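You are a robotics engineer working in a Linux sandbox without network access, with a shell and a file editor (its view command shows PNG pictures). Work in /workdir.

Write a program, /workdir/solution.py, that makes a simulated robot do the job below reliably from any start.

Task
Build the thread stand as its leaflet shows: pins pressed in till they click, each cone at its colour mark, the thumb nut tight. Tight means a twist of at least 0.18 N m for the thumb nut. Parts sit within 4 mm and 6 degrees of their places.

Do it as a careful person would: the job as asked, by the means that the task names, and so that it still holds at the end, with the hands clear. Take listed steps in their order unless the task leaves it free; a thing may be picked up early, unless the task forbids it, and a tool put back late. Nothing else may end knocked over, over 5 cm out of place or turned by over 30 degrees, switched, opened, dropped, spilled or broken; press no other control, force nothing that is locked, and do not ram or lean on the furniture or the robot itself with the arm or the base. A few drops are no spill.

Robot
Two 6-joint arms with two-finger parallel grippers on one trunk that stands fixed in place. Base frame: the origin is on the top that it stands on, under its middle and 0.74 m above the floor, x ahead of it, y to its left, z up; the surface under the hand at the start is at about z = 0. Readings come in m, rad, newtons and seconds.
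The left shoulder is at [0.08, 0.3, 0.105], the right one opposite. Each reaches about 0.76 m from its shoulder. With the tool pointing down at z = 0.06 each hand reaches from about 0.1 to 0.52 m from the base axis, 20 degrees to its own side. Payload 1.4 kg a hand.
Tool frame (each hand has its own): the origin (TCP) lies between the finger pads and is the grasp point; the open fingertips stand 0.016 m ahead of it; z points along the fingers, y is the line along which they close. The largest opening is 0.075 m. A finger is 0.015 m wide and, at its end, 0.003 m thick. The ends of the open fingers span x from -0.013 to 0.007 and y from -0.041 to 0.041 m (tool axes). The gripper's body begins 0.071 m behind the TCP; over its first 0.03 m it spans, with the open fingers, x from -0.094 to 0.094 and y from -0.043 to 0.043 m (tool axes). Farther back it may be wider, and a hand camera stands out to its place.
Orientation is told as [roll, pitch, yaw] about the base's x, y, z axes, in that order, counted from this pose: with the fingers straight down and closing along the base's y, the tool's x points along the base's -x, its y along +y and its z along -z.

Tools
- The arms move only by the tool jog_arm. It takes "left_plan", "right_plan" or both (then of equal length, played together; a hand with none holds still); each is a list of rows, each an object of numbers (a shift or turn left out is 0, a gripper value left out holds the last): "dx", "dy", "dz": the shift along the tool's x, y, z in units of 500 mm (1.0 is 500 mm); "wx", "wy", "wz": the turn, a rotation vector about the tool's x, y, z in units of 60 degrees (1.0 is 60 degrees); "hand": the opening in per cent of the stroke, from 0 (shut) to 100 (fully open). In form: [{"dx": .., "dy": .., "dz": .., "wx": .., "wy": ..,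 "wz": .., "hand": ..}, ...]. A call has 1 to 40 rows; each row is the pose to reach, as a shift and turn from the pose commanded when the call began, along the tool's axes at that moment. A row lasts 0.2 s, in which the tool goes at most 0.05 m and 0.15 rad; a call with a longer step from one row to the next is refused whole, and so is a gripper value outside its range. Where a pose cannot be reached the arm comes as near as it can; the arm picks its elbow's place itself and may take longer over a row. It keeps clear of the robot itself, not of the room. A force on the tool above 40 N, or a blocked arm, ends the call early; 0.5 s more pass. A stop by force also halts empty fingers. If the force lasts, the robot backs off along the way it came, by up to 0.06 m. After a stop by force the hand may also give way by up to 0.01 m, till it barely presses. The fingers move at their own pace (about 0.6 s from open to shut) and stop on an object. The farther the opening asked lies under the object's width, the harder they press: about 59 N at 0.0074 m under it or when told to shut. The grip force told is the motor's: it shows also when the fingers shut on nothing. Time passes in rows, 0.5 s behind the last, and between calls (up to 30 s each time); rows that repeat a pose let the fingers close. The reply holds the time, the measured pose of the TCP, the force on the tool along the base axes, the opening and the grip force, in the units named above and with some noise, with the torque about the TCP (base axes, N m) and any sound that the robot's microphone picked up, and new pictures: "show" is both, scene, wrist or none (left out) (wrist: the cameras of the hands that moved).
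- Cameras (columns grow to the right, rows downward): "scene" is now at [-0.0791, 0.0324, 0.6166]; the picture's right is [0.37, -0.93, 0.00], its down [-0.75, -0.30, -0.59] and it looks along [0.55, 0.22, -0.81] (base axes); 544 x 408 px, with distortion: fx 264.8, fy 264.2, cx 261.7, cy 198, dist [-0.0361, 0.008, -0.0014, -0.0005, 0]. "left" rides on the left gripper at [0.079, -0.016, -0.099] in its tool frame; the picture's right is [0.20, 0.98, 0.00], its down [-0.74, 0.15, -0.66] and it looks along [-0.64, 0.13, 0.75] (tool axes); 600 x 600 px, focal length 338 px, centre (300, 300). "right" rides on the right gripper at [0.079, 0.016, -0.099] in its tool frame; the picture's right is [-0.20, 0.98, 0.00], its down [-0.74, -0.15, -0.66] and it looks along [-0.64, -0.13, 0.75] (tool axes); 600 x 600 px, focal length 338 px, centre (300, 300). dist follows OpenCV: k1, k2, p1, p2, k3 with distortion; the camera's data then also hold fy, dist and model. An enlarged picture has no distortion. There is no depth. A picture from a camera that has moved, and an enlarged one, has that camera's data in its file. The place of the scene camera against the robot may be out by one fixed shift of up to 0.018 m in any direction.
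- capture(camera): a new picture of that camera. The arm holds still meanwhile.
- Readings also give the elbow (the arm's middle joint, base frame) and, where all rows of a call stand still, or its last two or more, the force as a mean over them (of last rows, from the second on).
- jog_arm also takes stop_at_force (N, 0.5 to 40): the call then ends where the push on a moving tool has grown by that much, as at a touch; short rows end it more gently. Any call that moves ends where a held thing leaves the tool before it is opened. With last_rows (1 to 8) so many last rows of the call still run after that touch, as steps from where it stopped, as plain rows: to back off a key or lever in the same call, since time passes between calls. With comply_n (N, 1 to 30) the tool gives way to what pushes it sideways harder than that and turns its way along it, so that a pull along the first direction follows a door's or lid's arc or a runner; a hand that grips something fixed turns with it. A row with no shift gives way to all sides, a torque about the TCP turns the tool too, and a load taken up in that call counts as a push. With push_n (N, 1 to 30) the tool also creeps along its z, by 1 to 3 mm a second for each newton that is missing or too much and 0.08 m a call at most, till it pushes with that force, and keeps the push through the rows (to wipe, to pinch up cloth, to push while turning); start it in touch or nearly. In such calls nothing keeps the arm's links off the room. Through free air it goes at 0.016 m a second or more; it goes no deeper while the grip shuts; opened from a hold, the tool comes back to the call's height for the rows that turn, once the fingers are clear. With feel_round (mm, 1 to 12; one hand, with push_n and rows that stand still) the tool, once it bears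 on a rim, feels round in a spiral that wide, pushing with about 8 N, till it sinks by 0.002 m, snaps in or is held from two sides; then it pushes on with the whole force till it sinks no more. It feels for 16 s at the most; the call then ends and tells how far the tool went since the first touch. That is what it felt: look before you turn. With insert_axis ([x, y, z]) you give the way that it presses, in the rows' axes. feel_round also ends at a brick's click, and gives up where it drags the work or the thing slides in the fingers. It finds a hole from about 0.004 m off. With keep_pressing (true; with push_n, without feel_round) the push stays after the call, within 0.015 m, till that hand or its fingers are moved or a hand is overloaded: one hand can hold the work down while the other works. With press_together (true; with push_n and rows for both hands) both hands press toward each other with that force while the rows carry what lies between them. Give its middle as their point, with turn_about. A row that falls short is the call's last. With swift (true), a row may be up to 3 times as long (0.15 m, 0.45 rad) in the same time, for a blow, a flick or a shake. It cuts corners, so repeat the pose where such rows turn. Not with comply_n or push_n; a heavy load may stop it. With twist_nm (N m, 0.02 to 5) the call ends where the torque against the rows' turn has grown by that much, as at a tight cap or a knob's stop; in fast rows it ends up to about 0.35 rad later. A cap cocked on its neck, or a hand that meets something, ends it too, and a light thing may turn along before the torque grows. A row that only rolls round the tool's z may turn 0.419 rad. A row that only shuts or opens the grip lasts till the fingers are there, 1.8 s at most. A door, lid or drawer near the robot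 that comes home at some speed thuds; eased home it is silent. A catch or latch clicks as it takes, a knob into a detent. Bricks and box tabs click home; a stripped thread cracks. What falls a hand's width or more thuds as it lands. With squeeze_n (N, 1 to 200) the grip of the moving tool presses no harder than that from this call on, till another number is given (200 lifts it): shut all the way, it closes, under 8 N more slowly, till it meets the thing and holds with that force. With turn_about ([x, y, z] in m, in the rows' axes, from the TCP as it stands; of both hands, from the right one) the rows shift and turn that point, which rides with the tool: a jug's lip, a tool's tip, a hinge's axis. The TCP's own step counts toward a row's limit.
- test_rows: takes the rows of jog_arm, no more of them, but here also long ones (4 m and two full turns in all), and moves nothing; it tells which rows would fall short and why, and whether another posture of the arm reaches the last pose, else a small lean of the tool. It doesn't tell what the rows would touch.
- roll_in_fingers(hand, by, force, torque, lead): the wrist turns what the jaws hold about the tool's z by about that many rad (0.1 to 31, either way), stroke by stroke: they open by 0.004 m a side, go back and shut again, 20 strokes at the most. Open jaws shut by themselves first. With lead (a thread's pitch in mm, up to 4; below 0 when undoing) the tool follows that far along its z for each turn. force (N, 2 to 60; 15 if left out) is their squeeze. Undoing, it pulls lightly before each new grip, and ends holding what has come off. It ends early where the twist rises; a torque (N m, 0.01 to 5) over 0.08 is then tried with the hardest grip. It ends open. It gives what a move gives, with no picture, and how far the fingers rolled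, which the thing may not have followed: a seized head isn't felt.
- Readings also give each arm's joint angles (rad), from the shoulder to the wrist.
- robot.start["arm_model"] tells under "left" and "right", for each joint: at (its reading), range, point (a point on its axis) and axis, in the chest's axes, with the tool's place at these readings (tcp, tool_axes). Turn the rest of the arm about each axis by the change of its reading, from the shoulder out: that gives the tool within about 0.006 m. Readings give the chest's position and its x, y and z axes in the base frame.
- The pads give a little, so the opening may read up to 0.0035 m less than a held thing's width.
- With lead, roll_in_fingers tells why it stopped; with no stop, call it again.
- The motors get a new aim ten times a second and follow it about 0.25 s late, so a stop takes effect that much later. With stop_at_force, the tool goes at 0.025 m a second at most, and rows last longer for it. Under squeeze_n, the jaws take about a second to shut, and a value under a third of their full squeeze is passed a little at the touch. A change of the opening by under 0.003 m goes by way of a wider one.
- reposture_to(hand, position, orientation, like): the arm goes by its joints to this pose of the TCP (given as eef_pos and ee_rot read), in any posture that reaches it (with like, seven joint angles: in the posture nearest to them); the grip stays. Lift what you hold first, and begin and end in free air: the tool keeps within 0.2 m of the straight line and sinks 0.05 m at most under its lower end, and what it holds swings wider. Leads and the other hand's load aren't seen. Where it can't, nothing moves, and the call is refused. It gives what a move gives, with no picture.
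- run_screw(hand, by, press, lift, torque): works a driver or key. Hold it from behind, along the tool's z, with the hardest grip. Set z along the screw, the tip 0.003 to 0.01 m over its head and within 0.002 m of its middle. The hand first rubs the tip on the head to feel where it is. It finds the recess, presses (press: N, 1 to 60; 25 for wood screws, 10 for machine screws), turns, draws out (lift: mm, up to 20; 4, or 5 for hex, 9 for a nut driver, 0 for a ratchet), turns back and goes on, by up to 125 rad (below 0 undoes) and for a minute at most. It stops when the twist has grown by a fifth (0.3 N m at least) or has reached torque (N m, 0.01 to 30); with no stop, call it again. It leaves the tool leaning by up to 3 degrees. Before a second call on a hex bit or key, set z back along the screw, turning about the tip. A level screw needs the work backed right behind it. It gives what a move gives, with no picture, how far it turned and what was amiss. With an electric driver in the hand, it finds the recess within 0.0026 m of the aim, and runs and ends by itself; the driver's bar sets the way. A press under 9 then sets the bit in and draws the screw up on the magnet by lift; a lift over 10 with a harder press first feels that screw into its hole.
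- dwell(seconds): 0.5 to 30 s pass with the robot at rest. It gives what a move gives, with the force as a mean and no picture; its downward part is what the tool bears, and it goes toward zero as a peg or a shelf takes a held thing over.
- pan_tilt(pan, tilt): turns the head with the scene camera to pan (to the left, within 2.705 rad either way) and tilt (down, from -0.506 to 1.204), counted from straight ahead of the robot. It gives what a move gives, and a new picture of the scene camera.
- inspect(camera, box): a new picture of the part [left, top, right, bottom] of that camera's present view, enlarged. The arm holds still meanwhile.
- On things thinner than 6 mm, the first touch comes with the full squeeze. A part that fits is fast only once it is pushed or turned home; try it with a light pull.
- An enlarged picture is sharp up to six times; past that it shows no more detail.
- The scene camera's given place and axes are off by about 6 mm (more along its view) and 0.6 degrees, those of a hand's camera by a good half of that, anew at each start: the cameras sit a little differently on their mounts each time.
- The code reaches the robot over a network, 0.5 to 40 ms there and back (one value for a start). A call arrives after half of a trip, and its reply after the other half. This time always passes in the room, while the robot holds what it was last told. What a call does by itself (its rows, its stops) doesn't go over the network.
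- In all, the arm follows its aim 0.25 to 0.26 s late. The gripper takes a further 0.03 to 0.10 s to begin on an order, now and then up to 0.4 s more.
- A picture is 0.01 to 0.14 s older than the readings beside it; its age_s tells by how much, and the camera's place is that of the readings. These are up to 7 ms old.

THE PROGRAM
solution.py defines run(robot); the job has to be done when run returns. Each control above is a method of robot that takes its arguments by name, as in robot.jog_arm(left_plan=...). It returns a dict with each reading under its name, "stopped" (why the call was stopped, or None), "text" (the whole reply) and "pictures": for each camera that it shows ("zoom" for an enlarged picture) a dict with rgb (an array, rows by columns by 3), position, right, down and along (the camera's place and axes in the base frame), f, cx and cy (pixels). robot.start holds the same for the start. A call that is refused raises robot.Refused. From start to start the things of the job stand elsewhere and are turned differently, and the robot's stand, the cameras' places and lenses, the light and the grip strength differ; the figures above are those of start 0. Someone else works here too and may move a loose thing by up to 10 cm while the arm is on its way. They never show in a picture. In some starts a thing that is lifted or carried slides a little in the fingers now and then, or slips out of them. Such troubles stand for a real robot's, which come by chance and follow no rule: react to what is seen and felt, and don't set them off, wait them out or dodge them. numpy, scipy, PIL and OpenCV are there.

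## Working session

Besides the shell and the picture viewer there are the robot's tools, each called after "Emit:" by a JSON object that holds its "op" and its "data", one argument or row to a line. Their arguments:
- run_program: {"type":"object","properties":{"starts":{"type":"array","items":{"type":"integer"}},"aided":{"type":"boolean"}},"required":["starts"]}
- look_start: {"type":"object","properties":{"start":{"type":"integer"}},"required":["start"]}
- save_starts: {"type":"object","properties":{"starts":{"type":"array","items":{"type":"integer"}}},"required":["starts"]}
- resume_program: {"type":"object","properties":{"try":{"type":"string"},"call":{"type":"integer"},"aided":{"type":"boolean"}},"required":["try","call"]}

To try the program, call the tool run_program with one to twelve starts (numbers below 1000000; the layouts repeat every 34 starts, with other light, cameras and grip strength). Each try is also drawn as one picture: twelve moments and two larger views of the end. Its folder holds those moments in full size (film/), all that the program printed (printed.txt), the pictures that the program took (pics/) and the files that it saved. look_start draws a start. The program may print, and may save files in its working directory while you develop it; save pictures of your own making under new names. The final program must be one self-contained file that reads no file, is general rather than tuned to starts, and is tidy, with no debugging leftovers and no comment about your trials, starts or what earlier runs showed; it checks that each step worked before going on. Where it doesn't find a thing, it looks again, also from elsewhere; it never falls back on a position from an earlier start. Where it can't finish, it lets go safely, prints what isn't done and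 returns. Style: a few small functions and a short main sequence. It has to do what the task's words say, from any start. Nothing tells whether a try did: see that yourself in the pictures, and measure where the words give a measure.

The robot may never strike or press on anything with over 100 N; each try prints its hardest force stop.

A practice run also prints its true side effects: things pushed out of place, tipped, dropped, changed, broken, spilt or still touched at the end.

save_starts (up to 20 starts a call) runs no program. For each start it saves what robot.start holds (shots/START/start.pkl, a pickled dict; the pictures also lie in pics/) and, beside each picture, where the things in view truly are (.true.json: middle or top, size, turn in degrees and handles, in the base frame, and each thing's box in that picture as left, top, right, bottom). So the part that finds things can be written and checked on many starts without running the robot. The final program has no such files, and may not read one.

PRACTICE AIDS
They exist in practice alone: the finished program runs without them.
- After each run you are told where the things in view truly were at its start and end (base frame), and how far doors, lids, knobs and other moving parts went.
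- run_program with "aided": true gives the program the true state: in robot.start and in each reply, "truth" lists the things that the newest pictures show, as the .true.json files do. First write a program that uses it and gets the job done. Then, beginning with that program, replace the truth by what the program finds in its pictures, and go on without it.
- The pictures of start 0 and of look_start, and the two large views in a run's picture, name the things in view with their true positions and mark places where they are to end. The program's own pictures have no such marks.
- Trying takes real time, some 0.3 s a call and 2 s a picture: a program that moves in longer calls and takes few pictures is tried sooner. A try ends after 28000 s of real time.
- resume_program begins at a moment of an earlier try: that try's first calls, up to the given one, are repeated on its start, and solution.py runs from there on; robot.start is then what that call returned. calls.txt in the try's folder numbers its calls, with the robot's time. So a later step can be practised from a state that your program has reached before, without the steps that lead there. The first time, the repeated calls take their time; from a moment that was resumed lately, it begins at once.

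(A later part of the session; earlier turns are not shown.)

Emit:
{"op": "run_program", "data": {
  "starts": [3,4,10,13,17,18,22,27,28,29,30,33],
  "aided": true
}}

```text
start 3: the program ran to its end; ended at 561 s after 401 calls; force stops 0; side effects: none; picture: runs/020_start3/film.png
truly, at the start (base frame, m): thread stand base middle [0.434, 0.138, 0.018], turned -92.0 degrees; cone dish middle [0.229, 0.634, 0.007], turned 5.0 degrees; cone holder middle [0.475, -0.126, 0.036], turned 14.0 degrees; yellow thread cone middle [0.485, 0.484, 0.067], turned -46.0 degrees; cone dish middle [0.384, 0.37, 0.019], turned -102.0 degrees; cone holder middle [0.184, -0.19, 0.02], turned 63.0 degrees; green thread cone middle [0.374, 0.654, 0.055], turned 157.0 degrees; cone dish middle [0.211, 0.197, 0.007], turned 160.0 degrees; cone holder middle [0.301, -0.348, 0.02], turned -26.0 degrees; red thread cone middle [0.452, 0.659, 0.055], turned 165.0 degrees; cone dish middle [0.147, 0.396, 0.007], turned -34.0 degrees; cone holder middle [0.501, -0.196, 0.036], turned -80.0 degrees; blue thread cone middle [0.458, 0.392, 0.067], turned 90.0 degrees; steel mast middle [0.48, -0.255, 0.117], turned -90.0 degrees; thread guide bar middle [0.37, -0.068, 0.028], turned 0.0 degrees; spool pin middle [0.405, -0.12, 0.052], turned 90.0 degrees
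truly, at the end (base frame, m): thread stand base middle [0.434, 0.138, 0.018], turned -92.0 degrees; cone dish middle [0.444, 0.19, 0.026], turned -26.0 degrees; cone holder middle [0.475, -0.126, 0.036], turned 14.0 degrees; yellow thread cone middle [0.485, 0.484, 0.067], turned -46.0 degrees; cone dish middle [0.44, 0.085, 0.026], turned -164.0 degrees; cone holder middle [0.184, -0.19, 0.02], turned 63.0 degrees; green thread cone middle [0.374, 0.654, 0.055], turned 157.0 degrees; cone dish middle [0.438, 0.008, 0.026], turned 117.0 degrees; cone holder middle [0.301, -0.348, 0.02], turned -26.0 degrees; red thread cone middle [0.452, 0.659, 0.055], turned 165.0 degrees; cone dish middle [0.147, 0.396, 0.007], turned -34.0 degrees; cone holder middle [0.501, -0.196, 0.036], turned -80.0 degrees; blue thread cone middle [0.458, 0.392, 0.067], turned 90.0 degrees; steel mast middle [0.48, -0.255, 0.117], turned -90.0 degrees; thread guide bar middle [0.371, -0.057, 0.028], turned 6.0 degrees; spool pin middle [0.447, 0.268, 0.055], turned 148.0 degrees
Trouble with the dish: the fingers don't get round the dish.
Trouble with the dish: the fingers don't get round the dish.
Trouble with the dish: the fingers don't get round the dish.
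Trouble with the dish: the fingers don't get round the dish.
Trouble with the dish: the fingers don't get round the dish.
Trouble with the dish: the fingers don't get round the dish.
Trouble with the dish: the fingers don't get round the dish.
Trouble with the dish: the fingers don't get round the dish.
enough
clock 561

start 4: the program ran to its end; ended at 485 s after 282 calls; force stops 0; side effects: none; picture: runs/020_start4/film.png
truly, at the start (base frame, m): thread stand base middle [0.268, 0.16, 0.018], turned -64.0 degrees; cone dish middle [0.278, 0.568, 0.019], turned 90.0 degrees; cone holder middle [0.331, -0.197, 0.036], turned -130.0 degrees; yellow thread cone middle [0.458, 0.48, 0.067], turned 90.0 degrees; cone dish middle [0.097, 0.514, 0.007], turned 75.0 degrees; cone holder middle [0.471, 0.025, 0.02], turned -154.0 degrees; green thread cone middle [0.387, 0.643, 0.055], turned 155.0 degrees; cone dish middle [0.289, 0.464, 0.019], turned 73.0 degrees; cone holder middle [0.456, -0.35, 0.015], turned -166.0 degrees; red thread cone middle [0.472, 0.583, 0.067], turned 81.0 degrees; cone dish middle [0.163, 0.415, 0.007], turned 47.0 degrees; cone holder middle [0.198, -0.214, 0.02], turned 140.0 degrees; blue thread cone middle [0.424, 0.398, 0.067], turned 104.0 degrees; steel mast middle [0.48, -0.255, 0.117], turned -90.0 degrees; thread guide bar middle [0.37, -0.068, 0.028], turned 0.0 degrees; spool pin middle [0.405, -0.12, 0.052], turned 90.0 degrees
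truly, at the end (base frame, m): thread stand base middle [0.268, 0.16, 0.018], turned -64.0 degrees; cone dish middle [0.297, 0.117, 0.026], turned 11.0 degrees; cone holder middle [0.331, -0.197, 0.036], turned -130.0 degrees; yellow thread cone middle [0.458, 0.48, 0.067], turned 90.0 degrees; cone dish middle [0.252, 0.21, 0.026], turned -65.0 degrees; cone holder middle [0.471, 0.025, 0.02], turned -154.0 degrees; green thread cone middle [0.387, 0.643, 0.055], turned 155.0 degrees; cone dish middle [0.331, 0.047, 0.026], turned -21.0 degrees; cone holder middle [0.456, -0.35, 0.015], turned -166.0 degrees; red thread cone middle [0.472, 0.583, 0.067], turned 81.0 degrees; cone dish middle [0.163, 0.415, 0.007], turned 47.0 degrees; cone holder middle [0.198, -0.214, 0.02], turned 140.0 degrees; steel mast middle [0.48, -0.255, 0.117], turned -90.0 degrees; thread guide bar middle [0.37, -0.068, 0.028], turned 0.0 degrees; spool pin middle [0.218, 0.281, 0.055], turned -169.0 degrees; spool pin middle [0.297, 0.118, 0.055], turned 145.0 degrees
Trouble with the dish: the dish is not where it was.
Trouble with the dish: found no way to bring the dish.
Trouble with the dish: found no way to bring the dish.
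Trouble with the dish: found no way to bring the dish.
Trouble with the dish: found no way to bring the dish.
Trouble with the dish: found no way to bring the dish.
Trouble with the dish: found no way to bring the dish.
Trouble with the dish: found no way to bring the dish.
enough
clock 485

start 10: the program ran to its end; ended at 616 s after 376 calls; force stops 0; side effects: none; picture: runs/020_start10/film.png
truly, at the start (base frame, m): thread stand base middle [0.345, 0.117, 0.018], turned -88.0 degrees; cone dish middle [0.33, 0.659, 0.007], turned -93.0 degrees; cone holder middle [0.194, 0.119, 0.02], turned -41.0 degrees; yellow thread cone middle [0.48, 0.48, 0.067], turned 86.0 degrees; cone dish middle [0.319, 0.437, 0.019], turned -29.0 degrees; cone holder middle [0.472, -0.38, 0.02], turned 99.0 degrees; cone dish middle [0.251, 0.528, 0.019], turned -79.0 degrees; cone holder middle [0.268, -0.193, 0.036], turned 125.0 degrees; cone dish middle [0.147, 0.215, 0.007], turned -164.0 degrees; cone holder middle [0.234, 0.056, 0.02], turned 22.0 degrees; blue thread cone middle [0.467, 0.38, 0.067], turned 131.0 degrees; steel mast middle [0.48, -0.305, 0.117], turned -90.0 degrees; thread guide bar middle [0.37, -0.118, 0.028], turned 0.0 degrees; spool pin middle [0.405, -0.17, 0.052], turned 90.0 degrees; spool pin middle [0.405, -0.22, 0.052], turned 90.0 degrees; spool pin middle [0.405, -0.27, 0.052], turned 90.0 degrees
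truly, at the end (base frame, m): thread stand base middle [0.345, 0.117, 0.018], turned -88.0 degrees; cone holder middle [0.194, 0.119, 0.02], turned -41.0 degrees; yellow thread cone middle [0.48, 0.48, 0.067], turned 86.0 degrees; cone holder middle [0.472, -0.38, 0.02], turned 99.0 degrees; green thread cone middle [0.338, 0.532, 0.067], turned -169.0 degrees; cone holder middle [0.268, -0.193, 0.036], turned 125.0 degrees; red thread cone middle [0.422, 0.591, 0.055], turned 109.0 degrees; cone dish middle [0.147, 0.215, 0.007], turned -164.0 degrees; cone holder middle [0.234, 0.056, 0.02], turned 22.0 degrees; blue thread cone middle [0.467, 0.38, 0.067], turned 131.0 degrees; steel mast middle [0.48, -0.305, 0.117], turned -90.0 degrees; thread guide bar middle [0.371, -0.104, 0.028], turned 8.0 degrees; spool pin middle [0.348, 0.248, 0.055], turned 137.0 degrees; spool pin middle [0.354, 0.066, 0.055], turned 137.0 degrees; spool pin middle [0.351, 0.169, 0.055], turned 151.0 degrees; spool pin middle [0.356, -0.012, 0.055], turned 137.0 degrees
Trouble with the dish: the fingers don't get round the dish.
Trouble with the dish: the fingers don't get round the dish.
Trouble with the dish: the fingers don't get round the dish.
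Trouble with the dish: the dish has shifted in the fingers.
Trouble with the dish: the fingers don't get round the dish.
Trouble with the dish: the fingers don't get round the dish.
Trouble with the dish: the fingers don't get round the dish.
Trouble with the dish: the fingers don't get round the dish.
enough
clock 616

start 13: the program ran to its end; ended at 824 s after 467 calls; force stops 0; side effects: none; picture: runs/020_start13/film.png
truly, at the start (base frame, m): thread stand base middle [0.262, -0.026, 0.018], turned 180.0 degrees; cone holder middle [0.257, -0.559, 0.02], turned -68.0 degrees; yellow thread cone middle [0.474, 0.344, 0.067], turned 39.0 degrees; cone dish middle [0.167, 0.209, 0.007], turned 177.0 degrees; cone holder middle [0.467, -0.569, 0.015], turned -175.0 degrees; green thread cone middle [0.303, 0.49, 0.022], turned 130.0 degrees; cone dish middle [0.278, 0.192, 0.019], turned 90.0 degrees; cone holder middle [0.335, -0.471, 0.036], turned -102.0 degrees; red thread cone middle [0.411, 0.451, 0.055], turned 26.0 degrees; cone dish middle [0.356, 0.216, 0.019], turned 108.0 degrees; cone holder middle [0.167, -0.417, 0.02], turned -85.0 degrees; blue thread cone middle [0.462, 0.161, 0.067], turned -124.0 degrees; steel mast middle [0.48, -0.455, 0.117], turned -90.0 degrees; thread guide bar middle [0.37, -0.268, 0.028], turned 0.0 degrees; spool pin middle [0.405, -0.32, 0.052], turned 90.0 degrees; spool pin middle [0.405, -0.37, 0.052], turned 90.0 degrees
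truly, at the end (base frame, m): thread stand base middle [0.262, -0.026, 0.018], turned 180.0 degrees; cone dish middle [0.133, -0.034, 0.026], turned 94.0 degrees; cone holder middle [0.313, -0.034, 0.043], turned 23.0 degrees; yellow thread cone middle [0.474, 0.344, 0.067], turned 39.0 degrees; cone dish middle [0.209, -0.034, 0.026], turned -140.0 degrees; cone holder middle [0.467, -0.569, 0.015], turned -175.0 degrees; green thread cone middle [0.303, 0.49, 0.022], turned 130.0 degrees; cone dish middle [0.391, -0.034, 0.026], turned 60.0 degrees; cone holder middle [0.39, -0.033, 0.043], turned -43.0 degrees; red thread cone middle [0.411, 0.451, 0.055], turned 26.0 degrees; cone dish middle [0.314, -0.034, 0.026], turned 92.0 degrees; cone holder middle [0.208, -0.034, 0.044], turned 26.0 degrees; blue thread cone middle [0.462, 0.161, 0.067], turned -124.0 degrees; steel mast middle [0.48, -0.455, 0.117], turned -90.0 degrees; thread guide bar middle [0.37, -0.268, 0.028], turned 0.0 degrees; spool pin middle [0.313, -0.034, 0.055], turned 165.0 degrees
Trouble with the dish: the fingers don't get round the dish.
Trouble with the holder: found no way to bring the holder.
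Trouble with the holder: found no way to bring the holder.
Trouble with the holder: found no way to bring the holder.
Trouble with the holder: found no way to bring the holder.
Trouble with the holder: found no way to bring the holder.
Trouble with the holder: found no way to bring the holder.
Trouble with the holder: found no way to bring the holder.
enough
clock 824

start 17: the program ran to its end; ended at 591 s after 363 calls; force stops 0; side effects: none; picture: runs/020_start17/film.png
truly, at the start (base frame, m): thread stand base middle [0.285, 0.062, 0.018], turned 177.0 degrees; cone dish middle [0.182, 0.191, 0.007], turned -108.0 degrees; cone holder middle [0.316, -0.061, 0.02], turned -149.0 degrees; yellow thread cone middle [0.431, 0.38, 0.067], turned 167.0 degrees; cone dish middle [0.221, 0.385, 0.013], turned 70.0 degrees; cone holder middle [0.51, -0.317, 0.036], turned -179.0 degrees; cone dish middle [0.346, 0.19, 0.007], turned 29.0 degrees; cone holder middle [0.354, -0.313, 0.036], turned -173.0 degrees; red thread cone middle [0.494, 0.464, 0.067], turned 24.0 degrees; cone dish middle [0.319, 0.305, 0.019], turned 82.0 degrees; blue thread cone middle [0.457, 0.223, 0.055], turned 152.0 degrees; steel mast middle [0.48, -0.355, 0.117], turned -90.0 degrees; thread guide bar middle [0.37, -0.168, 0.028], turned 0.0 degrees; spool pin middle [0.405, -0.22, 0.052], turned 90.0 degrees; spool pin middle [0.405, -0.27, 0.052], turned 90.0 degrees; spool pin middle [0.405, -0.32, 0.052], turned 90.0 degrees
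truly, at the end (base frame, m): thread stand base middle [0.285, 0.062, 0.018], turned 177.0 degrees; cone dish middle [0.232, 0.057, 0.026], turned -124.0 degrees; cone holder middle [0.413, 0.047, 0.043], turned -146.0 degrees; yellow thread cone middle [0.431, 0.38, 0.067], turned 167.0 degrees; cone dish middle [0.155, 0.062, 0.026], turned -60.0 degrees; cone holder middle [0.51, -0.317, 0.036], turned -179.0 degrees; green thread cone middle [0.312, 0.48, 0.067], turned -41.0 degrees; cone dish middle [0.415, 0.047, 0.026], turned 6.0 degrees; cone holder middle [0.266, -0.349, 0.036], turned -171.0 degrees; red thread cone middle [0.494, 0.464, 0.067], turned 24.0 degrees; cone dish middle [0.337, 0.051, 0.026], turned 34.0 degrees; cone holder middle [0.234, -0.445, 0.02], turned -90.0 degrees; blue thread cone middle [0.457, 0.223, 0.055], turned 152.0 degrees; steel mast middle [0.48, -0.355, 0.117], turned -90.0 degrees; thread guide bar middle [0.37, -0.168, 0.028], turned 0.0 degrees; spool pin middle [0.336, 0.052, 0.055], turned 147.0 degrees
Trouble with the holder: the holder is not where it was.
Trouble with the holder: found no way to bring the holder.
Trouble with the holder: found no way to bring the holder.
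Trouble with the holder: found no way to bring the holder.
Trouble with the holder: found no way to bring the holder.
Trouble with the holder: found no way to bring the holder.
Trouble with the holder: found no way to bring the holder.
Trouble with the holder: found no way to bring the holder.
enough
clock 591

start 18: the program ran to its end; ended at 591 s after 378 calls; force stops 0; side effects: none; picture: runs/020_start18/film.png
truly, at the start (base frame, m): thread stand base middle [0.314, -0.075, 0.018], turned -17.0 degrees; cone dish middle [0.385, 0.232, 0.019], turned -76.0 degrees; cone holder middle [0.266, -0.373, 0.036], turned 159.0 degrees; yellow thread cone middle [0.489, 0.299, 0.067], turned 85.0 degrees; cone dish middle [0.367, 0.456, 0.007], turned 89.0 degrees; green thread cone middle [0.373, 0.35, 0.067], turned 4.0 degrees; cone dish middle [0.446, 0.086, 0.007], turned 32.0 degrees; cone holder middle [0.491, -0.563, 0.015], turned -165.0 degrees; red thread cone middle [0.476, 0.397, 0.067], turned -69.0 degrees; cone dish middle [0.155, 0.192, 0.007], turned 24.0 degrees; cone holder middle [0.406, -0.222, 0.02], turned 166.0 degrees; blue thread cone middle [0.458, 0.192, 0.067], turned 90.0 degrees; steel mast middle [0.48, -0.455, 0.117], turned -90.0 degrees; thread guide bar middle [0.37, -0.268, 0.028], turned 0.0 degrees; spool pin middle [0.405, -0.32, 0.052], turned 90.0 degrees; spool pin middle [0.405, -0.37, 0.052], turned 90.0 degrees
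truly, at the end (base frame, m): thread stand base middle [0.314, -0.075, 0.018], turned -17.0 degrees; cone holder middle [0.266, -0.373, 0.036], turned 159.0 degrees; yellow thread cone middle [0.489, 0.299, 0.067], turned 85.0 degrees; cone dish middle [0.367, 0.456, 0.007], turned 89.0 degrees; cone holder middle [0.373, -0.532, 0.02], turned 53.0 degrees; green thread cone middle [0.373, 0.35, 0.067], turned 4.0 degrees; cone dish middle [0.266, -0.052, 0.026], turned 16.0 degrees; cone holder middle [0.491, -0.563, 0.015], turned -165.0 degrees; red thread cone middle [0.476, 0.397, 0.067], turned -69.0 degrees; cone dish middle [0.155, 0.192, 0.007], turned 24.0 degrees; blue thread cone middle [0.458, 0.192, 0.067], turned 90.0 degrees; steel mast middle [0.48, -0.455, 0.117], turned -90.0 degrees; thread guide bar middle [0.37, -0.268, 0.028], turned 0.0 degrees; spool pin middle [0.441, -0.105, 0.055], turned 104.0 degrees; spool pin middle [0.266, -0.051, 0.055], turned 163.0 degrees; spool pin middle [0.192, -0.03, 0.055], turned 160.0 degrees
Trouble with the dish: the fingers don't get round the dish.
Trouble with the dish: the fingers don't get round the dish.
Trouble with the dish: the fingers don't get round the dish.
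Trouble with the dish: the fingers don't get round the dish.
Trouble with the dish: the fingers don't get round the dish.
Trouble with the dish: the fingers don't get round the dish.
Trouble with the dish: the fingers don't get round the dish.
Trouble with the dish: the fingers don't get round the dish.
enough
clock 591

start 22: the program ran to its end; ended at 719 s after 429 calls; force stops 0; side effects: none; picture: runs/020_start22/film.png
truly, at the start (base frame, m): thread stand base middle [0.356, -0.25, 0.018], turned -88.0 degrees; cone dish middle [0.376, -0.007, 0.019], turned -113.0 degrees; cone holder middle [0.461, -0.513, 0.036], turned -20.0 degrees; yellow thread cone middle [0.427, 0.093, 0.067], turned -124.0 degrees; cone dish middle [0.219, -0.17, 0.007], turned -78.0 degrees; cone holder middle [0.19, -0.32, 0.02], turned 170.0 degrees; green thread cone middle [0.373, 0.249, 0.055], turned 146.0 degrees; cone dish middle [0.275, 0.165, 0.019], turned -126.0 degrees; cone holder middle [0.337, -0.539, 0.036], turned -40.0 degrees; red thread cone middle [0.549, 0.273, 0.022], turned 173.0 degrees; cone dish middle [0.114, -0.028, 0.007], turned -96.0 degrees; cone holder middle [0.413, -0.748, 0.02], turned 56.0 degrees; blue thread cone middle [0.458, -0.008, 0.067], turned 90.0 degrees; steel mast middle [0.48, -0.655, 0.117], turned -90.0 degrees; thread guide bar middle [0.37, -0.468, 0.028], turned 0.0 degrees; spool pin middle [0.405, -0.52, 0.052], turned 90.0 degrees
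truly, at the end (base frame, m): thread stand base middle [0.356, -0.25, 0.018], turned -88.0 degrees; cone dish middle [0.359, -0.12, 0.026], turned -125.0 degrees; cone holder middle [0.368, -0.379, 0.043], turned 30.0 degrees; yellow thread cone middle [0.427, 0.093, 0.067], turned -124.0 degrees; cone dish middle [0.362, -0.198, 0.026], turned -136.0 degrees; cone holder middle [0.361, -0.197, 0.043], turned -116.0 degrees; green thread cone middle [0.373, 0.249, 0.055], turned 146.0 degrees; cone dish middle [0.369, -0.379, 0.026], turned 160.0 degrees; cone holder middle [0.358, -0.119, 0.043], turned 71.0 degrees; red thread cone middle [0.549, 0.273, 0.022], turned 173.0 degrees; cone dish middle [0.366, -0.301, 0.026], turned 115.0 degrees; cone holder middle [0.413, -0.748, 0.02], turned 56.0 degrees; blue thread cone middle [0.458, -0.008, 0.067], turned 90.0 degrees; steel mast middle [0.48, -0.655, 0.117], turned -90.0 degrees; thread guide bar middle [0.37, -0.468, 0.028], turned 0.0 degrees; spool pin middle [0.358, -0.119, 0.055], turned 152.0 degrees
Trouble with the holder: found no way to bring the holder.
Trouble with the holder: found no way to bring the holder.
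Trouble with the holder: found no way to bring the holder.
Trouble with the holder: found no way to bring the holder.
Trouble with the holder: found no way to bring the holder.
Trouble with the holder: found no way to bring the holder.
Trouble with the holder: found no way to bring the holder.
Trouble with the holder: found no way to bring the holder.
enough
clock 719

start 27: the program ran to its end; ended at 690 s after 386 calls; force stops 0; side effects: none; picture: runs/020_start27/film.png
truly, at the start (base frame, m): thread stand base middle [0.244, 0.09, 0.018], turned -5.0 degrees; cone dish middle [0.204, 0.613, 0.007], turned 64.0 degrees; cone holder middle [0.254, -0.385, 0.02], turned -44.0 degrees; yellow thread cone middle [0.481, 0.424, 0.067], turned 21.0 degrees; cone dish middle [0.133, 0.463, 0.007], turned -78.0 degrees; cone holder middle [0.2, -0.268, 0.02], turned 9.0 degrees; cone dish middle [0.215, 0.27, 0.007], turned -113.0 degrees; cone holder middle [0.253, -0.061, 0.02], turned -141.0 degrees; cone dish middle [0.357, 0.271, 0.007], turned 11.0 degrees; cone holder middle [0.192, -0.123, 0.02], turned -149.0 degrees; blue thread cone middle [0.458, 0.342, 0.067], turned 90.0 degrees; steel mast middle [0.48, -0.305, 0.117], turned -90.0 degrees; thread guide bar middle [0.37, -0.118, 0.028], turned 0.0 degrees; spool pin middle [0.405, -0.17, 0.052], turned 90.0 degrees; spool pin middle [0.405, -0.22, 0.052], turned 90.0 degrees; spool pin middle [0.405, -0.27, 0.052], turned 90.0 degrees
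truly, at the end (base frame, m): thread stand base middle [0.244, 0.09, 0.018], turned -5.0 degrees; cone dish middle [0.374, 0.086, 0.026], turned -27.0 degrees; cone holder middle [0.193, 0.101, 0.044], turned 52.0 degrees; yellow thread cone middle [0.481, 0.424, 0.067], turned 21.0 degrees; cone dish middle [0.297, 0.094, 0.026], turned 142.0 degrees; cone holder middle [0.114, 0.109, 0.043], turned 164.0 degrees; green thread cone middle [0.347, 0.511, 0.067], turned -145.0 degrees; cone dish middle [0.192, 0.102, 0.026], turned -62.0 degrees; cone holder middle [0.296, 0.094, 0.043], turned -100.0 degrees; red thread cone middle [0.455, 0.639, 0.033], turned -143.0 degrees; cone dish middle [0.115, 0.11, 0.026], turned -39.0 degrees; cone holder middle [0.373, 0.087, 0.043], turned -160.0 degrees; blue thread cone middle [0.458, 0.342, 0.067], turned 90.0 degrees; steel mast middle [0.48, -0.305, 0.117], turned -90.0 degrees; thread guide bar middle [0.378, -0.117, 0.028], turned -1.0 degrees; spool pin middle [0.296, 0.095, 0.055], turned 115.0 degrees
Giving up, as the colour marks can't be read. Not done: fitting the yellow cone, fitting the green cone, fitting the red cone, fitting the blue cone, fitting the mast, fitting the bar, fitting the nut, tightening the nut.
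clock 690

start 28: the program ran to its end; ended at 1298 s after 689 calls; force stops 0; side effects: none; picture: runs/020_start28/film.png
truly, at the start (base frame, m): thread stand base middle [0.291, 0.065, 0.018], turned 166.0 degrees; cone dish middle [0.145, 0.516, 0.007], turned 68.0 degrees; cone holder middle [0.458, -0.358, 0.02], turned 153.0 degrees; yellow thread cone middle [0.479, 0.467, 0.067], turned -120.0 degrees; cone dish middle [0.442, 0.226, 0.007], turned 124.0 degrees; cone holder middle [0.309, -0.361, 0.02], turned -86.0 degrees; cone dish middle [0.204, 0.233, 0.007], turned 79.0 degrees; cone holder middle [0.175, -0.236, 0.02], turned -79.0 degrees; red thread cone middle [0.416, 0.644, 0.055], turned -101.0 degrees; cone dish middle [0.295, 0.316, 0.007], turned 33.0 degrees; cone holder middle [0.491, -0.143, 0.036], turned 94.0 degrees; blue thread cone middle [0.458, 0.392, 0.067], turned 90.0 degrees; steel mast middle [0.48, -0.255, 0.117], turned -90.0 degrees; thread guide bar middle [0.37, -0.068, 0.028], turned 0.0 degrees; spool pin middle [0.405, -0.12, 0.052], turned 90.0 degrees; spool pin middle [0.405, -0.17, 0.052], turned 90.0 degrees
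truly, at the end (base frame, m): thread stand base middle [0.291, 0.065, 0.018], turned 166.0 degrees; cone dish middle [0.34, 0.045, 0.026], turned -77.0 degrees; cone holder middle [0.415, 0.026, 0.043], turned -146.0 degrees; yellow thread cone middle [0.414, 0.026, 0.078], turned 143.0 degrees; cone dish middle [0.415, 0.026, 0.026], turned 107.0 degrees; cone holder middle [0.238, 0.07, 0.043], turned -15.0 degrees; green thread cone middle [0.339, 0.045, 0.078], turned -79.0 degrees; cone dish middle [0.162, 0.088, 0.026], turned 167.0 degrees; cone holder middle [0.162, 0.088, 0.043], turned -83.0 degrees; red thread cone middle [0.237, 0.069, 0.078], turned 167.0 degrees; cone dish middle [0.238, 0.069, 0.026], turned -41.0 degrees; blue thread cone middle [0.163, 0.088, 0.078], turned -13.0 degrees; steel mast middle [0.289, 0.057, 0.12], turned -14.0 degrees; thread guide bar middle [0.289, 0.057, 0.216], turned -16.0 degrees; spool pin middle [0.339, 0.045, 0.055], turned 107.0 degrees; spool pin middle [0.415, 0.026, 0.055], turned 136.0 degrees
The thread stand is built.
clock 1298

start 29: the program ran to its end; ended at 1728 s after 943 calls; force stops 0; side effects: none; picture: runs/020_start29/film.png
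truly, at the start (base frame, m): thread stand base middle [0.321, 0.188, 0.018], turned -1.0 degrees; cone dish middle [0.125, 0.471, 0.007], turned -154.0 degrees; cone holder middle [0.279, -0.053, 0.036], turned -74.0 degrees; yellow thread cone middle [0.483, 0.603, 0.067], turned -168.0 degrees; cone dish middle [0.156, 0.614, 0.007], turned 61.0 degrees; cone holder middle [0.244, -0.142, 0.036], turned 38.0 degrees; green thread cone middle [0.334, 0.784, 0.022], turned 12.0 degrees; cone dish middle [0.355, 0.431, 0.013], turned -21.0 degrees; cone holder middle [0.37, -0.223, 0.02], turned 144.0 degrees; cone dish middle [0.366, 0.304, 0.007], turned -92.0 degrees; cone holder middle [0.324, -0.134, 0.036], turned -27.0 degrees; blue thread cone middle [0.47, 0.427, 0.055], turned -164.0 degrees; steel mast middle [0.48, -0.155, 0.117], turned -90.0 degrees; thread guide bar middle [0.37, 0.032, 0.028], turned 0.0 degrees; spool pin middle [0.405, -0.02, 0.052], turned 90.0 degrees; spool pin middle [0.405, -0.07, 0.052], turned 90.0 degrees
truly, at the end (base frame, m): thread stand base middle [0.321, 0.188, 0.018], turned -1.0 degrees; cone dish middle [0.192, 0.199, 0.026], turned 100.0 degrees; yellow thread cone middle [0.192, 0.199, 0.078], turned 162.0 degrees; cone dish middle [0.269, 0.197, 0.026], turned -30.0 degrees; green thread cone middle [0.27, 0.199, 0.078], turned -55.0 degrees; cone dish middle [0.374, 0.195, 0.026], turned -117.0 degrees; red thread cone middle [0.374, 0.196, 0.078], turned 44.0 degrees; cone dish middle [0.451, 0.193, 0.026], turned -118.0 degrees; blue thread cone middle [0.451, 0.194, 0.078], turned 155.0 degrees; steel mast middle [0.322, 0.196, 0.12], turned -2.0 degrees; thread guide bar middle [0.322, 0.196,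 0.216], turned 2.0 degrees; spool pin middle [0.373, 0.195, 0.055], turned 134.0 degrees; thumb nut middle [0.322, 0.196, 0.227], turned 114.0 degrees; folded yellow t-shirt middle [0.595, -0.07, 0.651], turned -89.0 degrees; folded blue t-shirt middle [0.605, -0.066, 0.63], turned -91.0 degrees; dress form foot middle [0.67, 0.255, 0.637], turned -90.0 degrees
Trouble with the pin: the pin doesn't click.
Trouble with the green cone: the fingers don't get round the green cone.
The thread stand is built.
clock 1728

start 30: the program ran to its end; ended at 1366 s after 754 calls; force stops 0; side effects: none; picture: runs/020_start30/film.png
truly, at the start (base frame, m): thread stand base middle [0.25, 0.048, 0.018], turned 65.0 degrees; cone dish middle [0.134, 0.441, 0.007], turned 141.0 degrees; cone holder middle [0.244, -0.286, 0.036], turned -37.0 degrees; yellow thread cone middle [0.489, 0.355, 0.067], turned 27.0 degrees; cone dish middle [0.162, 0.559, 0.007], turned -169.0 degrees; cone holder middle [0.319, -0.425, 0.02], turned 68.0 degrees; cone dish middle [0.471, 0.167, 0.007], turned -13.0 degrees; cone holder middle [0.229, -0.359, 0.036], turned -113.0 degrees; red thread cone middle [0.458, 0.468, 0.067], turned 90.0 degrees; cone dish middle [0.368, 0.35, 0.019], turned -40.0 degrees; cone holder middle [0.279, -0.214, 0.036], turned 103.0 degrees; blue thread cone middle [0.468, 0.258, 0.067], turned 53.0 degrees; steel mast middle [0.48, -0.355, 0.117], turned -90.0 degrees; thread guide bar middle [0.37, -0.168, 0.028], turned 0.0 degrees; spool pin middle [0.405, -0.22, 0.052], turned 90.0 degrees; spool pin middle [0.405, -0.27, 0.052], turned 90.0 degrees
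truly, at the end (base frame, m): thread stand base middle [0.25, 0.048, 0.018], turned 65.0 degrees; cone dish middle [0.265, 0.098, 0.026], turned 55.0 degrees; cone holder middle [0.265, 0.098, 0.043], turned 46.0 degrees; yellow thread cone middle [0.187, -0.066, 0.078], turned -54.0 degrees; cone dish middle [0.221, 0.004, 0.026], turned 46.0 degrees; cone holder middle [0.187, -0.067, 0.043], turned 154.0 degrees; green thread cone middle [0.22, 0.004, 0.078], turned -90.0 degrees; cone dish middle [0.298, 0.169, 0.026], turned -103.0 degrees; cone holder middle [0.298, 0.169, 0.043], turned -60.0 degrees; red thread cone middle [0.264, 0.098, 0.078], turned 2.0 degrees; cone dish middle [0.188, -0.066, 0.026], turned -50.0 degrees; cone holder middle [0.22, 0.004, 0.043], turned 98.0 degrees; blue thread cone middle [0.297, 0.169, 0.078], turned 33.0 degrees; steel mast middle [0.243, 0.051, 0.12], turned 65.0 degrees; thread guide bar middle [0.243, 0.051, 0.216], turned 64.0 degrees; spool pin middle [0.264, 0.097, 0.055], turned 154.0 degrees
The thread stand is built.
clock 1366

start 33: the program ran to its end; ended at 1491 s after 814 calls; force stops 0; side effects: none; picture: runs/020_start33/film.png
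truly, at the start (base frame, m): thread stand base middle [0.351, -0.139, 0.018], turned -89.0 degrees; cone dish middle [0.226, 0.311, 0.014], turned 45.0 degrees; cone holder middle [0.178, -0.559, 0.02], turned 71.0 degrees; yellow thread cone middle [0.399, 0.18, 0.067], turned -75.0 degrees; cone dish middle [0.105, -0.156, 0.007], turned 88.0 degrees; cone holder middle [0.24, -0.65, 0.02], turned 108.0 degrees; green thread cone middle [0.358, 0.333, 0.055], turned -31.0 degrees; cone dish middle [0.311, 0.167, 0.019], turned 153.0 degrees; cone holder middle [0.319, -0.42, 0.036], turned 125.0 degrees; red thread cone middle [0.464, 0.342, 0.055], turned -132.0 degrees; cone dish middle [0.105, 0.1, 0.007], turned -14.0 degrees; cone holder middle [0.242, -0.285, 0.02], turned 8.0 degrees; blue thread cone middle [0.472, -0.019, 0.022], turned -168.0 degrees; steel mast middle [0.48, -0.555, 0.117], turned -90.0 degrees; thread guide bar middle [0.37, -0.368, 0.028], turned 0.0 degrees; spool pin middle [0.405, -0.42, 0.052], turned 90.0 degrees
truly, at the end (base frame, m): thread stand base middle [0.351, -0.139, 0.018], turned -89.0 degrees; cone dish middle [0.356, -0.008, 0.026], turned -90.0 degrees; cone holder middle [0.361, -0.268, 0.043], turned 132.0 degrees; yellow thread cone middle [0.357, -0.008, 0.078], turned -108.0 degrees; cone dish middle [0.358, -0.087, 0.026], turned 103.0 degrees; cone holder middle [0.357, -0.008, 0.043], turned 168.0 degrees; green thread cone middle [0.357, -0.086, 0.078], turned -93.0 degrees; cone dish middle [0.362, -0.268, 0.026], turned 124.0 degrees; cone holder middle [0.358, -0.087, 0.043], turned -177.0 degrees; red thread cone middle [0.361, -0.192, 0.078], turned 78.0 degrees; cone dish middle [0.361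, -0.191, 0.026], turned -168.0 degrees; cone holder middle [0.36, -0.191, 0.043], turned 36.0 degrees; blue thread cone middle [0.362, -0.268, 0.078], turned 9.0 degrees; steel mast middle [0.359, -0.139, 0.12], turned -86.0 degrees; thread guide bar middle [0.359, -0.139, 0.216], turned 90.0 degrees; spool pin middle [0.357, -0.009, 0.055], turned 151.0 degrees
Trouble with the dish: the dish has shifted in the fingers.
Trouble with the red cone: out of the left arm's reach.
Trouble with the bar: the fingers don't get round the bar.
The thread stand is built.
clock 1490
```

```bash
cd /workdir && cp -r src bak/src_020 && cat src/50_grips.py src/60_handling.py
```

```text
# ---------------------------------------------------------------- choosing how to hold a part

TIP, PAD = np.array([-0.001, 0, 0.01]), np.array([-0.002, 0, 0.004])
Grip = namedtuple("Grip", "pose width cost taken", defaults=[False])


def grips(place, leans, best_lean, width, cost=0.0, axes=np.eye(3), pad=TIP):
    """Tool poses in a part's frame, with the pads about a place (mm) and the fingers leaning by these degrees."""
    return [Grip(pose(np.multiply(place, MM), axes @ turn(1, -lean * DEG) @ DOWN) @ pose(-pad), width * MM,
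                 cost + min(((lean - best_lean) / 45) ** 2, 2)) for lean in leans]


def all_round(step):
    return [*range(-180, -60, 20), *range(-60, 61, step), *range(80, 180, 20)]


GRIPS = {
    "pin": grips(68 * UP, range(-30, 76, 10), 25, 8, pad=PAD) + grips(40 * UP, all_round(30), 25, 8, 3),
    "dish": grips(11.5 * UP, all_round(12), 25, 58),
    "holder": grips(9.5 * UP, all_round(12), 20, 34.5),
    "cone": grips(80 * UP, range(-84, 85, 12), 25, 40) + grips(50 * UP, all_round(15), 0, 44, 0.6),
    "mast": [grip for width, axes in ((12, np.eye(3)), (16, turn(2, np.pi / 2)))
             for height, cost, pad in ((170, 0, PAD), (140, 0.2, PAD), (95, 1, TIP))
             for grip in grips(height * UP, range(-108, 109, 12), 50, width, cost, axes, pad)],
    "bar": [grip for x, cost in ((0, 0), (-35, 0.3), (-70, 1.5), (70, 2.5))
            for grip in grips((x, 0, 3), range(-32, 49, 8), 25, 18, cost)]
           + [grip for x, cost in ((28, 0), (-60, 1.5)) for side in (1, -1)
              for grip in grips((x, 0, 4), range(-30, 31, 15), 0, 8, cost, turn(0, side * np.pi / 2), PAD)],
    "nut": grips(11.5 * UP, all_round(15) + [22, 38, 70], 30, 28),
}
BAR_ENDS = grips((-112, 0, 3), range(-48, 85, 12), 40, 18) + [
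    grip for side in (1, -1) for grip in grips((-112, 0, 4), range(-45, 46, 15), 0, 8, 1, turn(0, side * np.pi / 2), PAD)]
SPINS = {"mast": 2, "bar": 2}
SQUEEZE = {"pin": 200, "dish": 25, "holder": 30, "cone": 30, "mast": 200, "bar": 200, "nut": 200}
TAKING_GAP, NARROW_GAP, LEAVING_GAP, LIFT, BACK_OFF = 0.024, 0.009, 0.014, 0.035, 0.045


def backed(T, length=BACK_OFF):
    """The tool drawn back from a grip."""
    return shifted(T, length * unit(0.35 * (UP - T[..., 2:3, 1] * T[..., :3, 1]) - T[..., :3, 2]))


def spins(part, count=24):
    """The turns about its axis that leave a part looking the same."""
    count = SPINS.get(part.kind, count)
    return spin(np.arange(count) * 2 * np.pi / count)


def posture_costs(q, least_room=0.045):
    """What it costs to go through a few postures (first axis), for many such runs."""
    room = leeway(q).min(0)
    return np.where(room > least_room, 0.04 / np.maximum(room - 0.02, 0.01) + (q[0, ..., 4:] ** 2) @ [0.4, 0.12], np.inf)


def hold_costs(world, part, hand, tools, grip, gap, rise, solids, watched=None):
    """What each of these tool poses costs: the fingers, opened by a gap, must get in or out, and the part must rise."""
    q = world.belief.motors(hand, np.array([tools, backed(tools, BACK_OFF / 2), backed(tools),
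                                            shifted(tools, UP * rise / 2), shifted(tools, UP * rise)]))
    least_room, least_gap = (0.015, -0.003) if grip.taken else (0.06, 0.0005)
    costs = posture_costs(q, least_room)
    at = np.flatnonzero(np.isfinite(costs))
    if len(at):
        with_part = np.concatenate([solids, placed(part.solids, tools[0] @ inv(grip.pose))])
        opened = clearance(world, hand, q[:3, at].reshape(-1, 6), with_part, min(grip.width + gap, STROKE))
        risen = clearance(world, hand, q[3:, at].reshape(-1, 6), solids, grip.width)
        gaps = np.r_[opened, risen].reshape(5, -1)
        costs[at] += np.where(gaps.min(0) > least_gap, grip.cost + (0.002 / np.maximum(gaps, 0.001)).sum(0), np.inf)
        if watched is not None:
            centres, radii = world.balls(hand, q[4, at], grip.width)
            costs[at] += 0.8 * (sight_gap(world.camera("scene")[:3, 3], watched[None], centres, radii)[:, 0] < 0.006)
    return costs


def choices(world, part, hand):
    """The grip that a hand has on a part, or those with which it may take it."""
    if part.parent == hand:
        return [Grip(inv(world.belief.own(part)), world.widths[hand] + 0.002, 0, True)]
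    return GRIPS[part.kind]


def ways_to_hold(world, part, hand, T, gap, rise, watched=None, among=None):
    """For each grip of a part that is at T, or turned in a way that looks the same: the least cost and its tool pose."""
    turned, solids, ways = T @ spins(part), world.solids(hand, part), []
    for grip in among or choices(world, part, hand):
        costs = hold_costs(world, part, hand, turned @ grip.pose, grip, gap, rise, solids, watched)
        ways.append((costs.min(), turned[costs.argmin()] @ grip.pose))
    return [np.array(column) for column in zip(*ways)]


# ---------------------------------------------------------------- taking parts

def lost(world, part):
    """Strikes a part from those that are known, and gives the failure to raise."""
    if part.parent in SIDE:
        world.add(part, world.where(part), [20] * 6)
    world.lose(part)
    return Failed(f"the {part.name} is not where it was")


def straying(world, part):
    """Covariance of a move that a part may have made unseen: in the fingers, in its seat or over the table."""
    if part.parent in SIDE:
        return spread([4, 0.4, 4, 1, 7, 1], inv(world.belief.own(part)) @ pose(PAD))
    if world.base in stack(part.parent):
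        return spread([0, 0, 0 if part.fitted else 8, 1.2, 1.2, 1.2])
    level = pose(part.middle, world.where(part)[:3, :3].T)
    return spread([7, 7, 3, 3, 3, 5] if part.kind in GRIPS else [5, 5, 0, 0, 0, 2], level)


def stack(part):
    """A part after those that carry it."""
    return stack(part.parent) + [part] if isinstance(part, Part) else []


def sight(world, camera, part, beside=None, place=None, radius=None):
    """Measures a part, one beside it and those that carry them in a new picture. Gives the shares of their edges found."""
    view = world.look(camera, world.middle(part) if place is None else place, radius or part.size + 0.035)
    parts = stack(beside) + stack(part.parent)
    parts += [bar for bar in world.all("bar") if bar.parent in parts and bar.fitted and bar is not part] + [part]
    return {each: world.measure(view, each, straying(world, each)) for each in parts}


def seen(world, hand, part):
    """Measures a part with a hand's camera and, unless that shows it well, with the head's."""
    share = sight(world, hand, part)[part] or 0
    if share < 0.65 or part.size > 0.1:
        share = max(share, sight(world, "scene", part)[part] or 0)
    return share >= 0.5


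def grasp(world, arm, part, grip, gap):
    """Shuts the fingers on a part, which they centre and square, and checks that they hold it."""
    T = inv(arm.tool) @ world.where(part)
    arm.shut(SQUEEZE[part.kind])
    if not -0.0055 < arm.width - grip.width < 0.004:
        arm.withdraw(gap + max(grip.width - arm.width, 0))
        raise Failed(f"the fingers missed the {part.name}")
    turns = spins(part, 360)
    errors = six(T @ turns @ grip.pose)
    anchor = nudge(errors[norm(errors[:, 3:], axis=1).argmin()] * [1, 0, 1, 0, 1, 0]) @ inv(grip.pose)
    world.belief.put(part, anchor, [1.5, 0.6, 1.5, 0.8, 2, 0.8], arm.hand, inv(anchor) @ pose(PAD))
    part.astray = part.fitted = False


def check_hold(world, arm, part):
    if arm.width < 0.003:
        raise lost(world, part)


def reach_for(world, arm, part, tool, opening):
    """Brings the open fingers round a part by sight. Tells False if the part is not where the reach was planned for."""
    held = inv(world.where(part)) @ tool
    arm.travel(arm.motors(backed(tool)), opening)
    for _ in range(3):
        if not seen(world, arm.hand, part):
            raise Failed(f"the {part.name} can't be seen") if part.parent in SIDE else lost(world, part)
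        goal = world.where(part) @ held
        move = six(inv(tool) @ goal)
        if part.parent not in SIDE and (norm(move[:3]) > 0.008 or norm(move[3:]) > 8 * DEG):
            return False
        arm.approach(backed(goal, 0.038), backed(goal, 0.02), 0.1)
        if seen(world, arm.hand, part) and norm(arm.miss(backed(world.where(part) @ held, 0.02))) < 0.008:
            arm.slide(world.where(part) @ held, 0.08, learn=False)
            if norm(arm.miss(world.where(part) @ held)) < 0.0035:
                return True
        arm.slide(backed(goal))
    raise Failed(f"the fingers don't get round the {part.name}")


def lift_of(world, part):
    """How far a part must rise to be free, as it may sit on a pin or the mast, or in the socket."""
    low = world.where(part)[:3, 3]
    tops = [point(world.where(spike), 2 * spike.middle) for spike in world.all("pin") + world.all("mast") if spike.fitted]
    tops.append(point(world.where(world.base), SOCKET_TOP * UP))
    return max([LIFT] + [top[2] - low[2] + 0.02 for top in tops if norm((top - low)[:2]) < 0.015])


def ways_to_take(world, part, hand):
    """For each grip: the cost of taking a part with it, the tool's pose, and the gap that the open fingers leave."""
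    if part.parent in SIDE:
        return np.array([0 if part.parent == hand else np.inf]), None, None
    ways = [ways_to_hold(world, part, hand, world.where(part), gap, lift_of(world, part)) for gap in (TAKING_GAP, NARROW_GAP)]
    narrow = ways[1][0] + 2 < ways[0][0]
    return (np.where(narrow, ways[1][0] + 2, ways[0][0]), np.where(narrow[:, None, None], ways[1][1], ways[0][1]),
            np.where(narrow, NARROW_GAP, TAKING_GAP))


def take(world, hand, part, later_costs):
    """Picks a part up with the grip that costs least, now and later."""
    arm = use(world, hand)
    for _ in range(4):
        if part.parent == hand:
            return
        costs, tools, gaps = ways_to_take(world, part, hand)
        best = (costs + later_costs).argmin()
        grip, rise = GRIPS[part.kind][best], lift_of(world, part)
        if not np.isfinite((costs + later_costs)[best]):
            break
        if reach_for(world, arm, part, tools[best], grip.width + gaps[best]):
            grasp(world, arm, part, grip, gaps[best])
            arm.slide(shifted(arm.tool, rise * UP), 0.15, learn=False)
            check_hold(world, arm, part)
            seen(world, hand, part)
            return
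    raise Failed(f"found no way to take the {part.name}")


# ---------------------------------------------------------------- changing the grip: by the table, or from hand to hand

def resting_places(world, part, hand, wanted):
    """Free places for a part, from which a hand can take it with a wanted grip, each with the cost of that."""
    spots = np.random.default_rng(0).permutation(np.mgrid[0.1:0.39:0.02, -0.6:0.61:0.02, 0:1].reshape(3, -1).T)
    spots[:, 2] = ground(world, spots)
    level = (ground(world, spots[:, None] + (part.size + 0.012) * ring(12)) == spots[:, 2:]).all(1)
    room = distance(spots + 0.005 * UP, world.solids(part, *world.all("rack"), *world.all("board")))
    far = norm((spots[:, None] - [shoulder(hand), shoulder(OTHER[hand])])[..., :2], axis=-1)
    merit = np.minimum(room, 0.11) - 0.3 * abs(far - 0.36).mean(1) - 9 * (~level | (room < part.size + 0.02) | (far[:, 0] > 0.58))
    picked = []
    while len(picked) < 8 and merit.max() > -1:
        picked.append(spots[merit.argmax()])
        merit[norm(spots - picked[-1], axis=1) < 0.09] = -9
    flat = [T for T in stances(part) if tilt(T) < 0.1 or abs(tilt(T) - 1.65) < 0.15]
    for poses in ([shifted(flat[0], spot) for spot in picked], [shifted(T, spot) for T in flat[1::len(flat) // 7 + 1] for spot in picked[:4]]):
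        yield [(retaking_cost(world, part, T, wanted), T) for T in poses]


def retaking_cost(world, part, T, wanted):
    return min((ways_to_hold(world, part, hand, T, TAKING_GAP, LIFT, among=GRIPS[part.kind])[0] + wanted[hand]).min()
               if np.isfinite(wanted[hand]).any() else np.inf for hand in SIDE)


def ways_to_put(world, part, hand, places):
    """For each grip: the least cost of putting a part at one of some places, and the tool's pose."""
    costs, tools = zip(*(ways_to_hold(world, part, hand, T, LEAVING_GAP, LIFT) for _, T in places))
    costs = np.array(costs) + [[cost] for cost, _ in places]
    return costs.min(0), np.array(tools)[costs.argmin(0), np.arange(costs.shape[1])]


def put_down(world, arm, part, places):
    costs, tools = ways_to_put(world, part, arm.hand, places)
    if not np.isfinite(costs[0]):
        raise Failed(f"found no place for the {part.name}")
    place = tools[0] @ world.belief.own(part)
    arm.travel(arm.motors(shifted(tools[0], LIFT * UP)))
    check_hold(world, arm, part)
    sight(world, arm.hand, part)
    sight(world, "scene", part)
    tool = place @ inv(world.belief.own(part))
    arm.approach(shifted(tool, 0.03 * UP), shifted(tool, 0.014 * UP), 0.1)
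    arm.slide(shifted(tool, -0.003 * UP), 0.06, learn=False)
    check_hold(world, arm, part)
    world.add(part, place, [4, 4, 1, 1, 1, 5])
    arm.withdraw(LEAVING_GAP)
    if not seen(world, arm.hand, part):
        raise lost(world, part)


def by_table(world, part, hand, wanted):
    """Puts a part where it can be taken with a wanted grip. Tells False if there is no such way."""
    for places in resting_places(world, part, hand, wanted):
        places = [place for place in places if np.isfinite(place[0])]
        costs = ways_to_put(world, part, hand, places)[0] if places else np.inf
        if np.isfinite(costs + ways_to_take(world, part, hand)[0]).any():
            take(world, hand, part, costs)
            put_down(world, world.arms[hand], part, places)
            return True
    return False


def meetings(world, part, hand, wanted):
    """For each grip of the giving hand, the ways to hand a part over: cost, its pose, the taker's grip and tool."""
    random, other = np.random.default_rng(0), OTHER[hand]
    poses = nudge(random.normal([0.26, 0, 0.26, 0, 0, 0], [0.05, 0.07, 0.05, 0.9, 0.9, 0], (3000, 6)))
    poses = poses @ spin(random.uniform(-np.pi, np.pi, 3000)) @ pose(-part.middle)
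    points = carry(poses, part.balls[:, :3])
    poses = poses[np.minimum(distance(points, world.solids(part)), points[..., 2]).min(1) > 0.06]

    def costs_of(side, held):
        return posture_costs(inverse(side, np.array([poses @ held, backed(poses @ held)])), 0.2)

    def balls_of(side, held, width):
        balls = hand_balls(side, width)
        return carry(held, balls[:, :3]), balls[:, 3]

    takers = [(GRIPS[part.kind][k], held, wanted[k] + costs_of(other, held) + 0.4 * tilt(poses) ** 2)
              for k in np.argsort(wanted)[:10] if np.isfinite(wanted[k]) for held in spins(part, 8) @ GRIPS[part.kind][k].pose]
    for grip in choices(world, part, hand):
        giving, giver, ways = costs_of(hand, grip.pose), balls_of(hand, grip.pose, grip.width + LEAVING_GAP / 2), []
        for taking, held, costs in takers:
            gap = min(ball_gaps(*giver, *balls_of(other, held, taking.width + more)) for more in (0, TAKING_GAP))
            ways += [(giving[m] + costs[m] + 0.012 / gap, poses[m], taking, held) for m in np.argsort(giving + costs)[:3]
                     if gap > 0.005 and np.isfinite(giving[m] + costs[m])]
        yield sorted(ways, key=lambda way: way[0])


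def by_hand(world, part, hand, wanted):
    """Passes a part to the other hand, which takes it with a wanted grip. Tells False if there is no such way."""
    giver, taker = world.arms[hand], world.arms[OTHER[hand]]
    costs = np.array([ways[0][0] if ways else np.inf for ways in meetings(world, part, hand, wanted[taker.hand])])
    if not np.isfinite(costs + ways_to_take(world, part, hand)[0]).any():
        return False
    take(world, hand, part, costs)
    for _, T, grip, held in next(meetings(world, part, hand, wanted[taker.hand])):
        q = {hand: giver.motors(T @ inv(world.belief.own(part))), taker.hand: taker.motors(T @ held)}
        (ours, our_radii), (theirs, their_radii) = (world.balls(side, q[side]) for side in q)
        apart = min(ball_gaps(ours[:LINKS], LINK_RADII, theirs, their_radii), ball_gaps(theirs[:LINKS], LINK_RADII, ours, our_radii))
        if min(apart, *(clearance(world, side, q[side][None], world.solids(side, part))[0] for side in q)) > 0.025:
            giver.travel(q[hand])
            check_hold(world, giver, part)
            seen(world, hand, part)
            reach_for(world, taker, part, world.where(part) @ held, grip.width + TAKING_GAP)
            grasp(world, taker, part, grip, TAKING_GAP)
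            giver.withdraw(LEAVING_GAP)
            check_hold(world, taker, part)
            seen(world, taker.hand, part)
            return True
    raise Failed(f"found no place to hand the {part.name} over")
```

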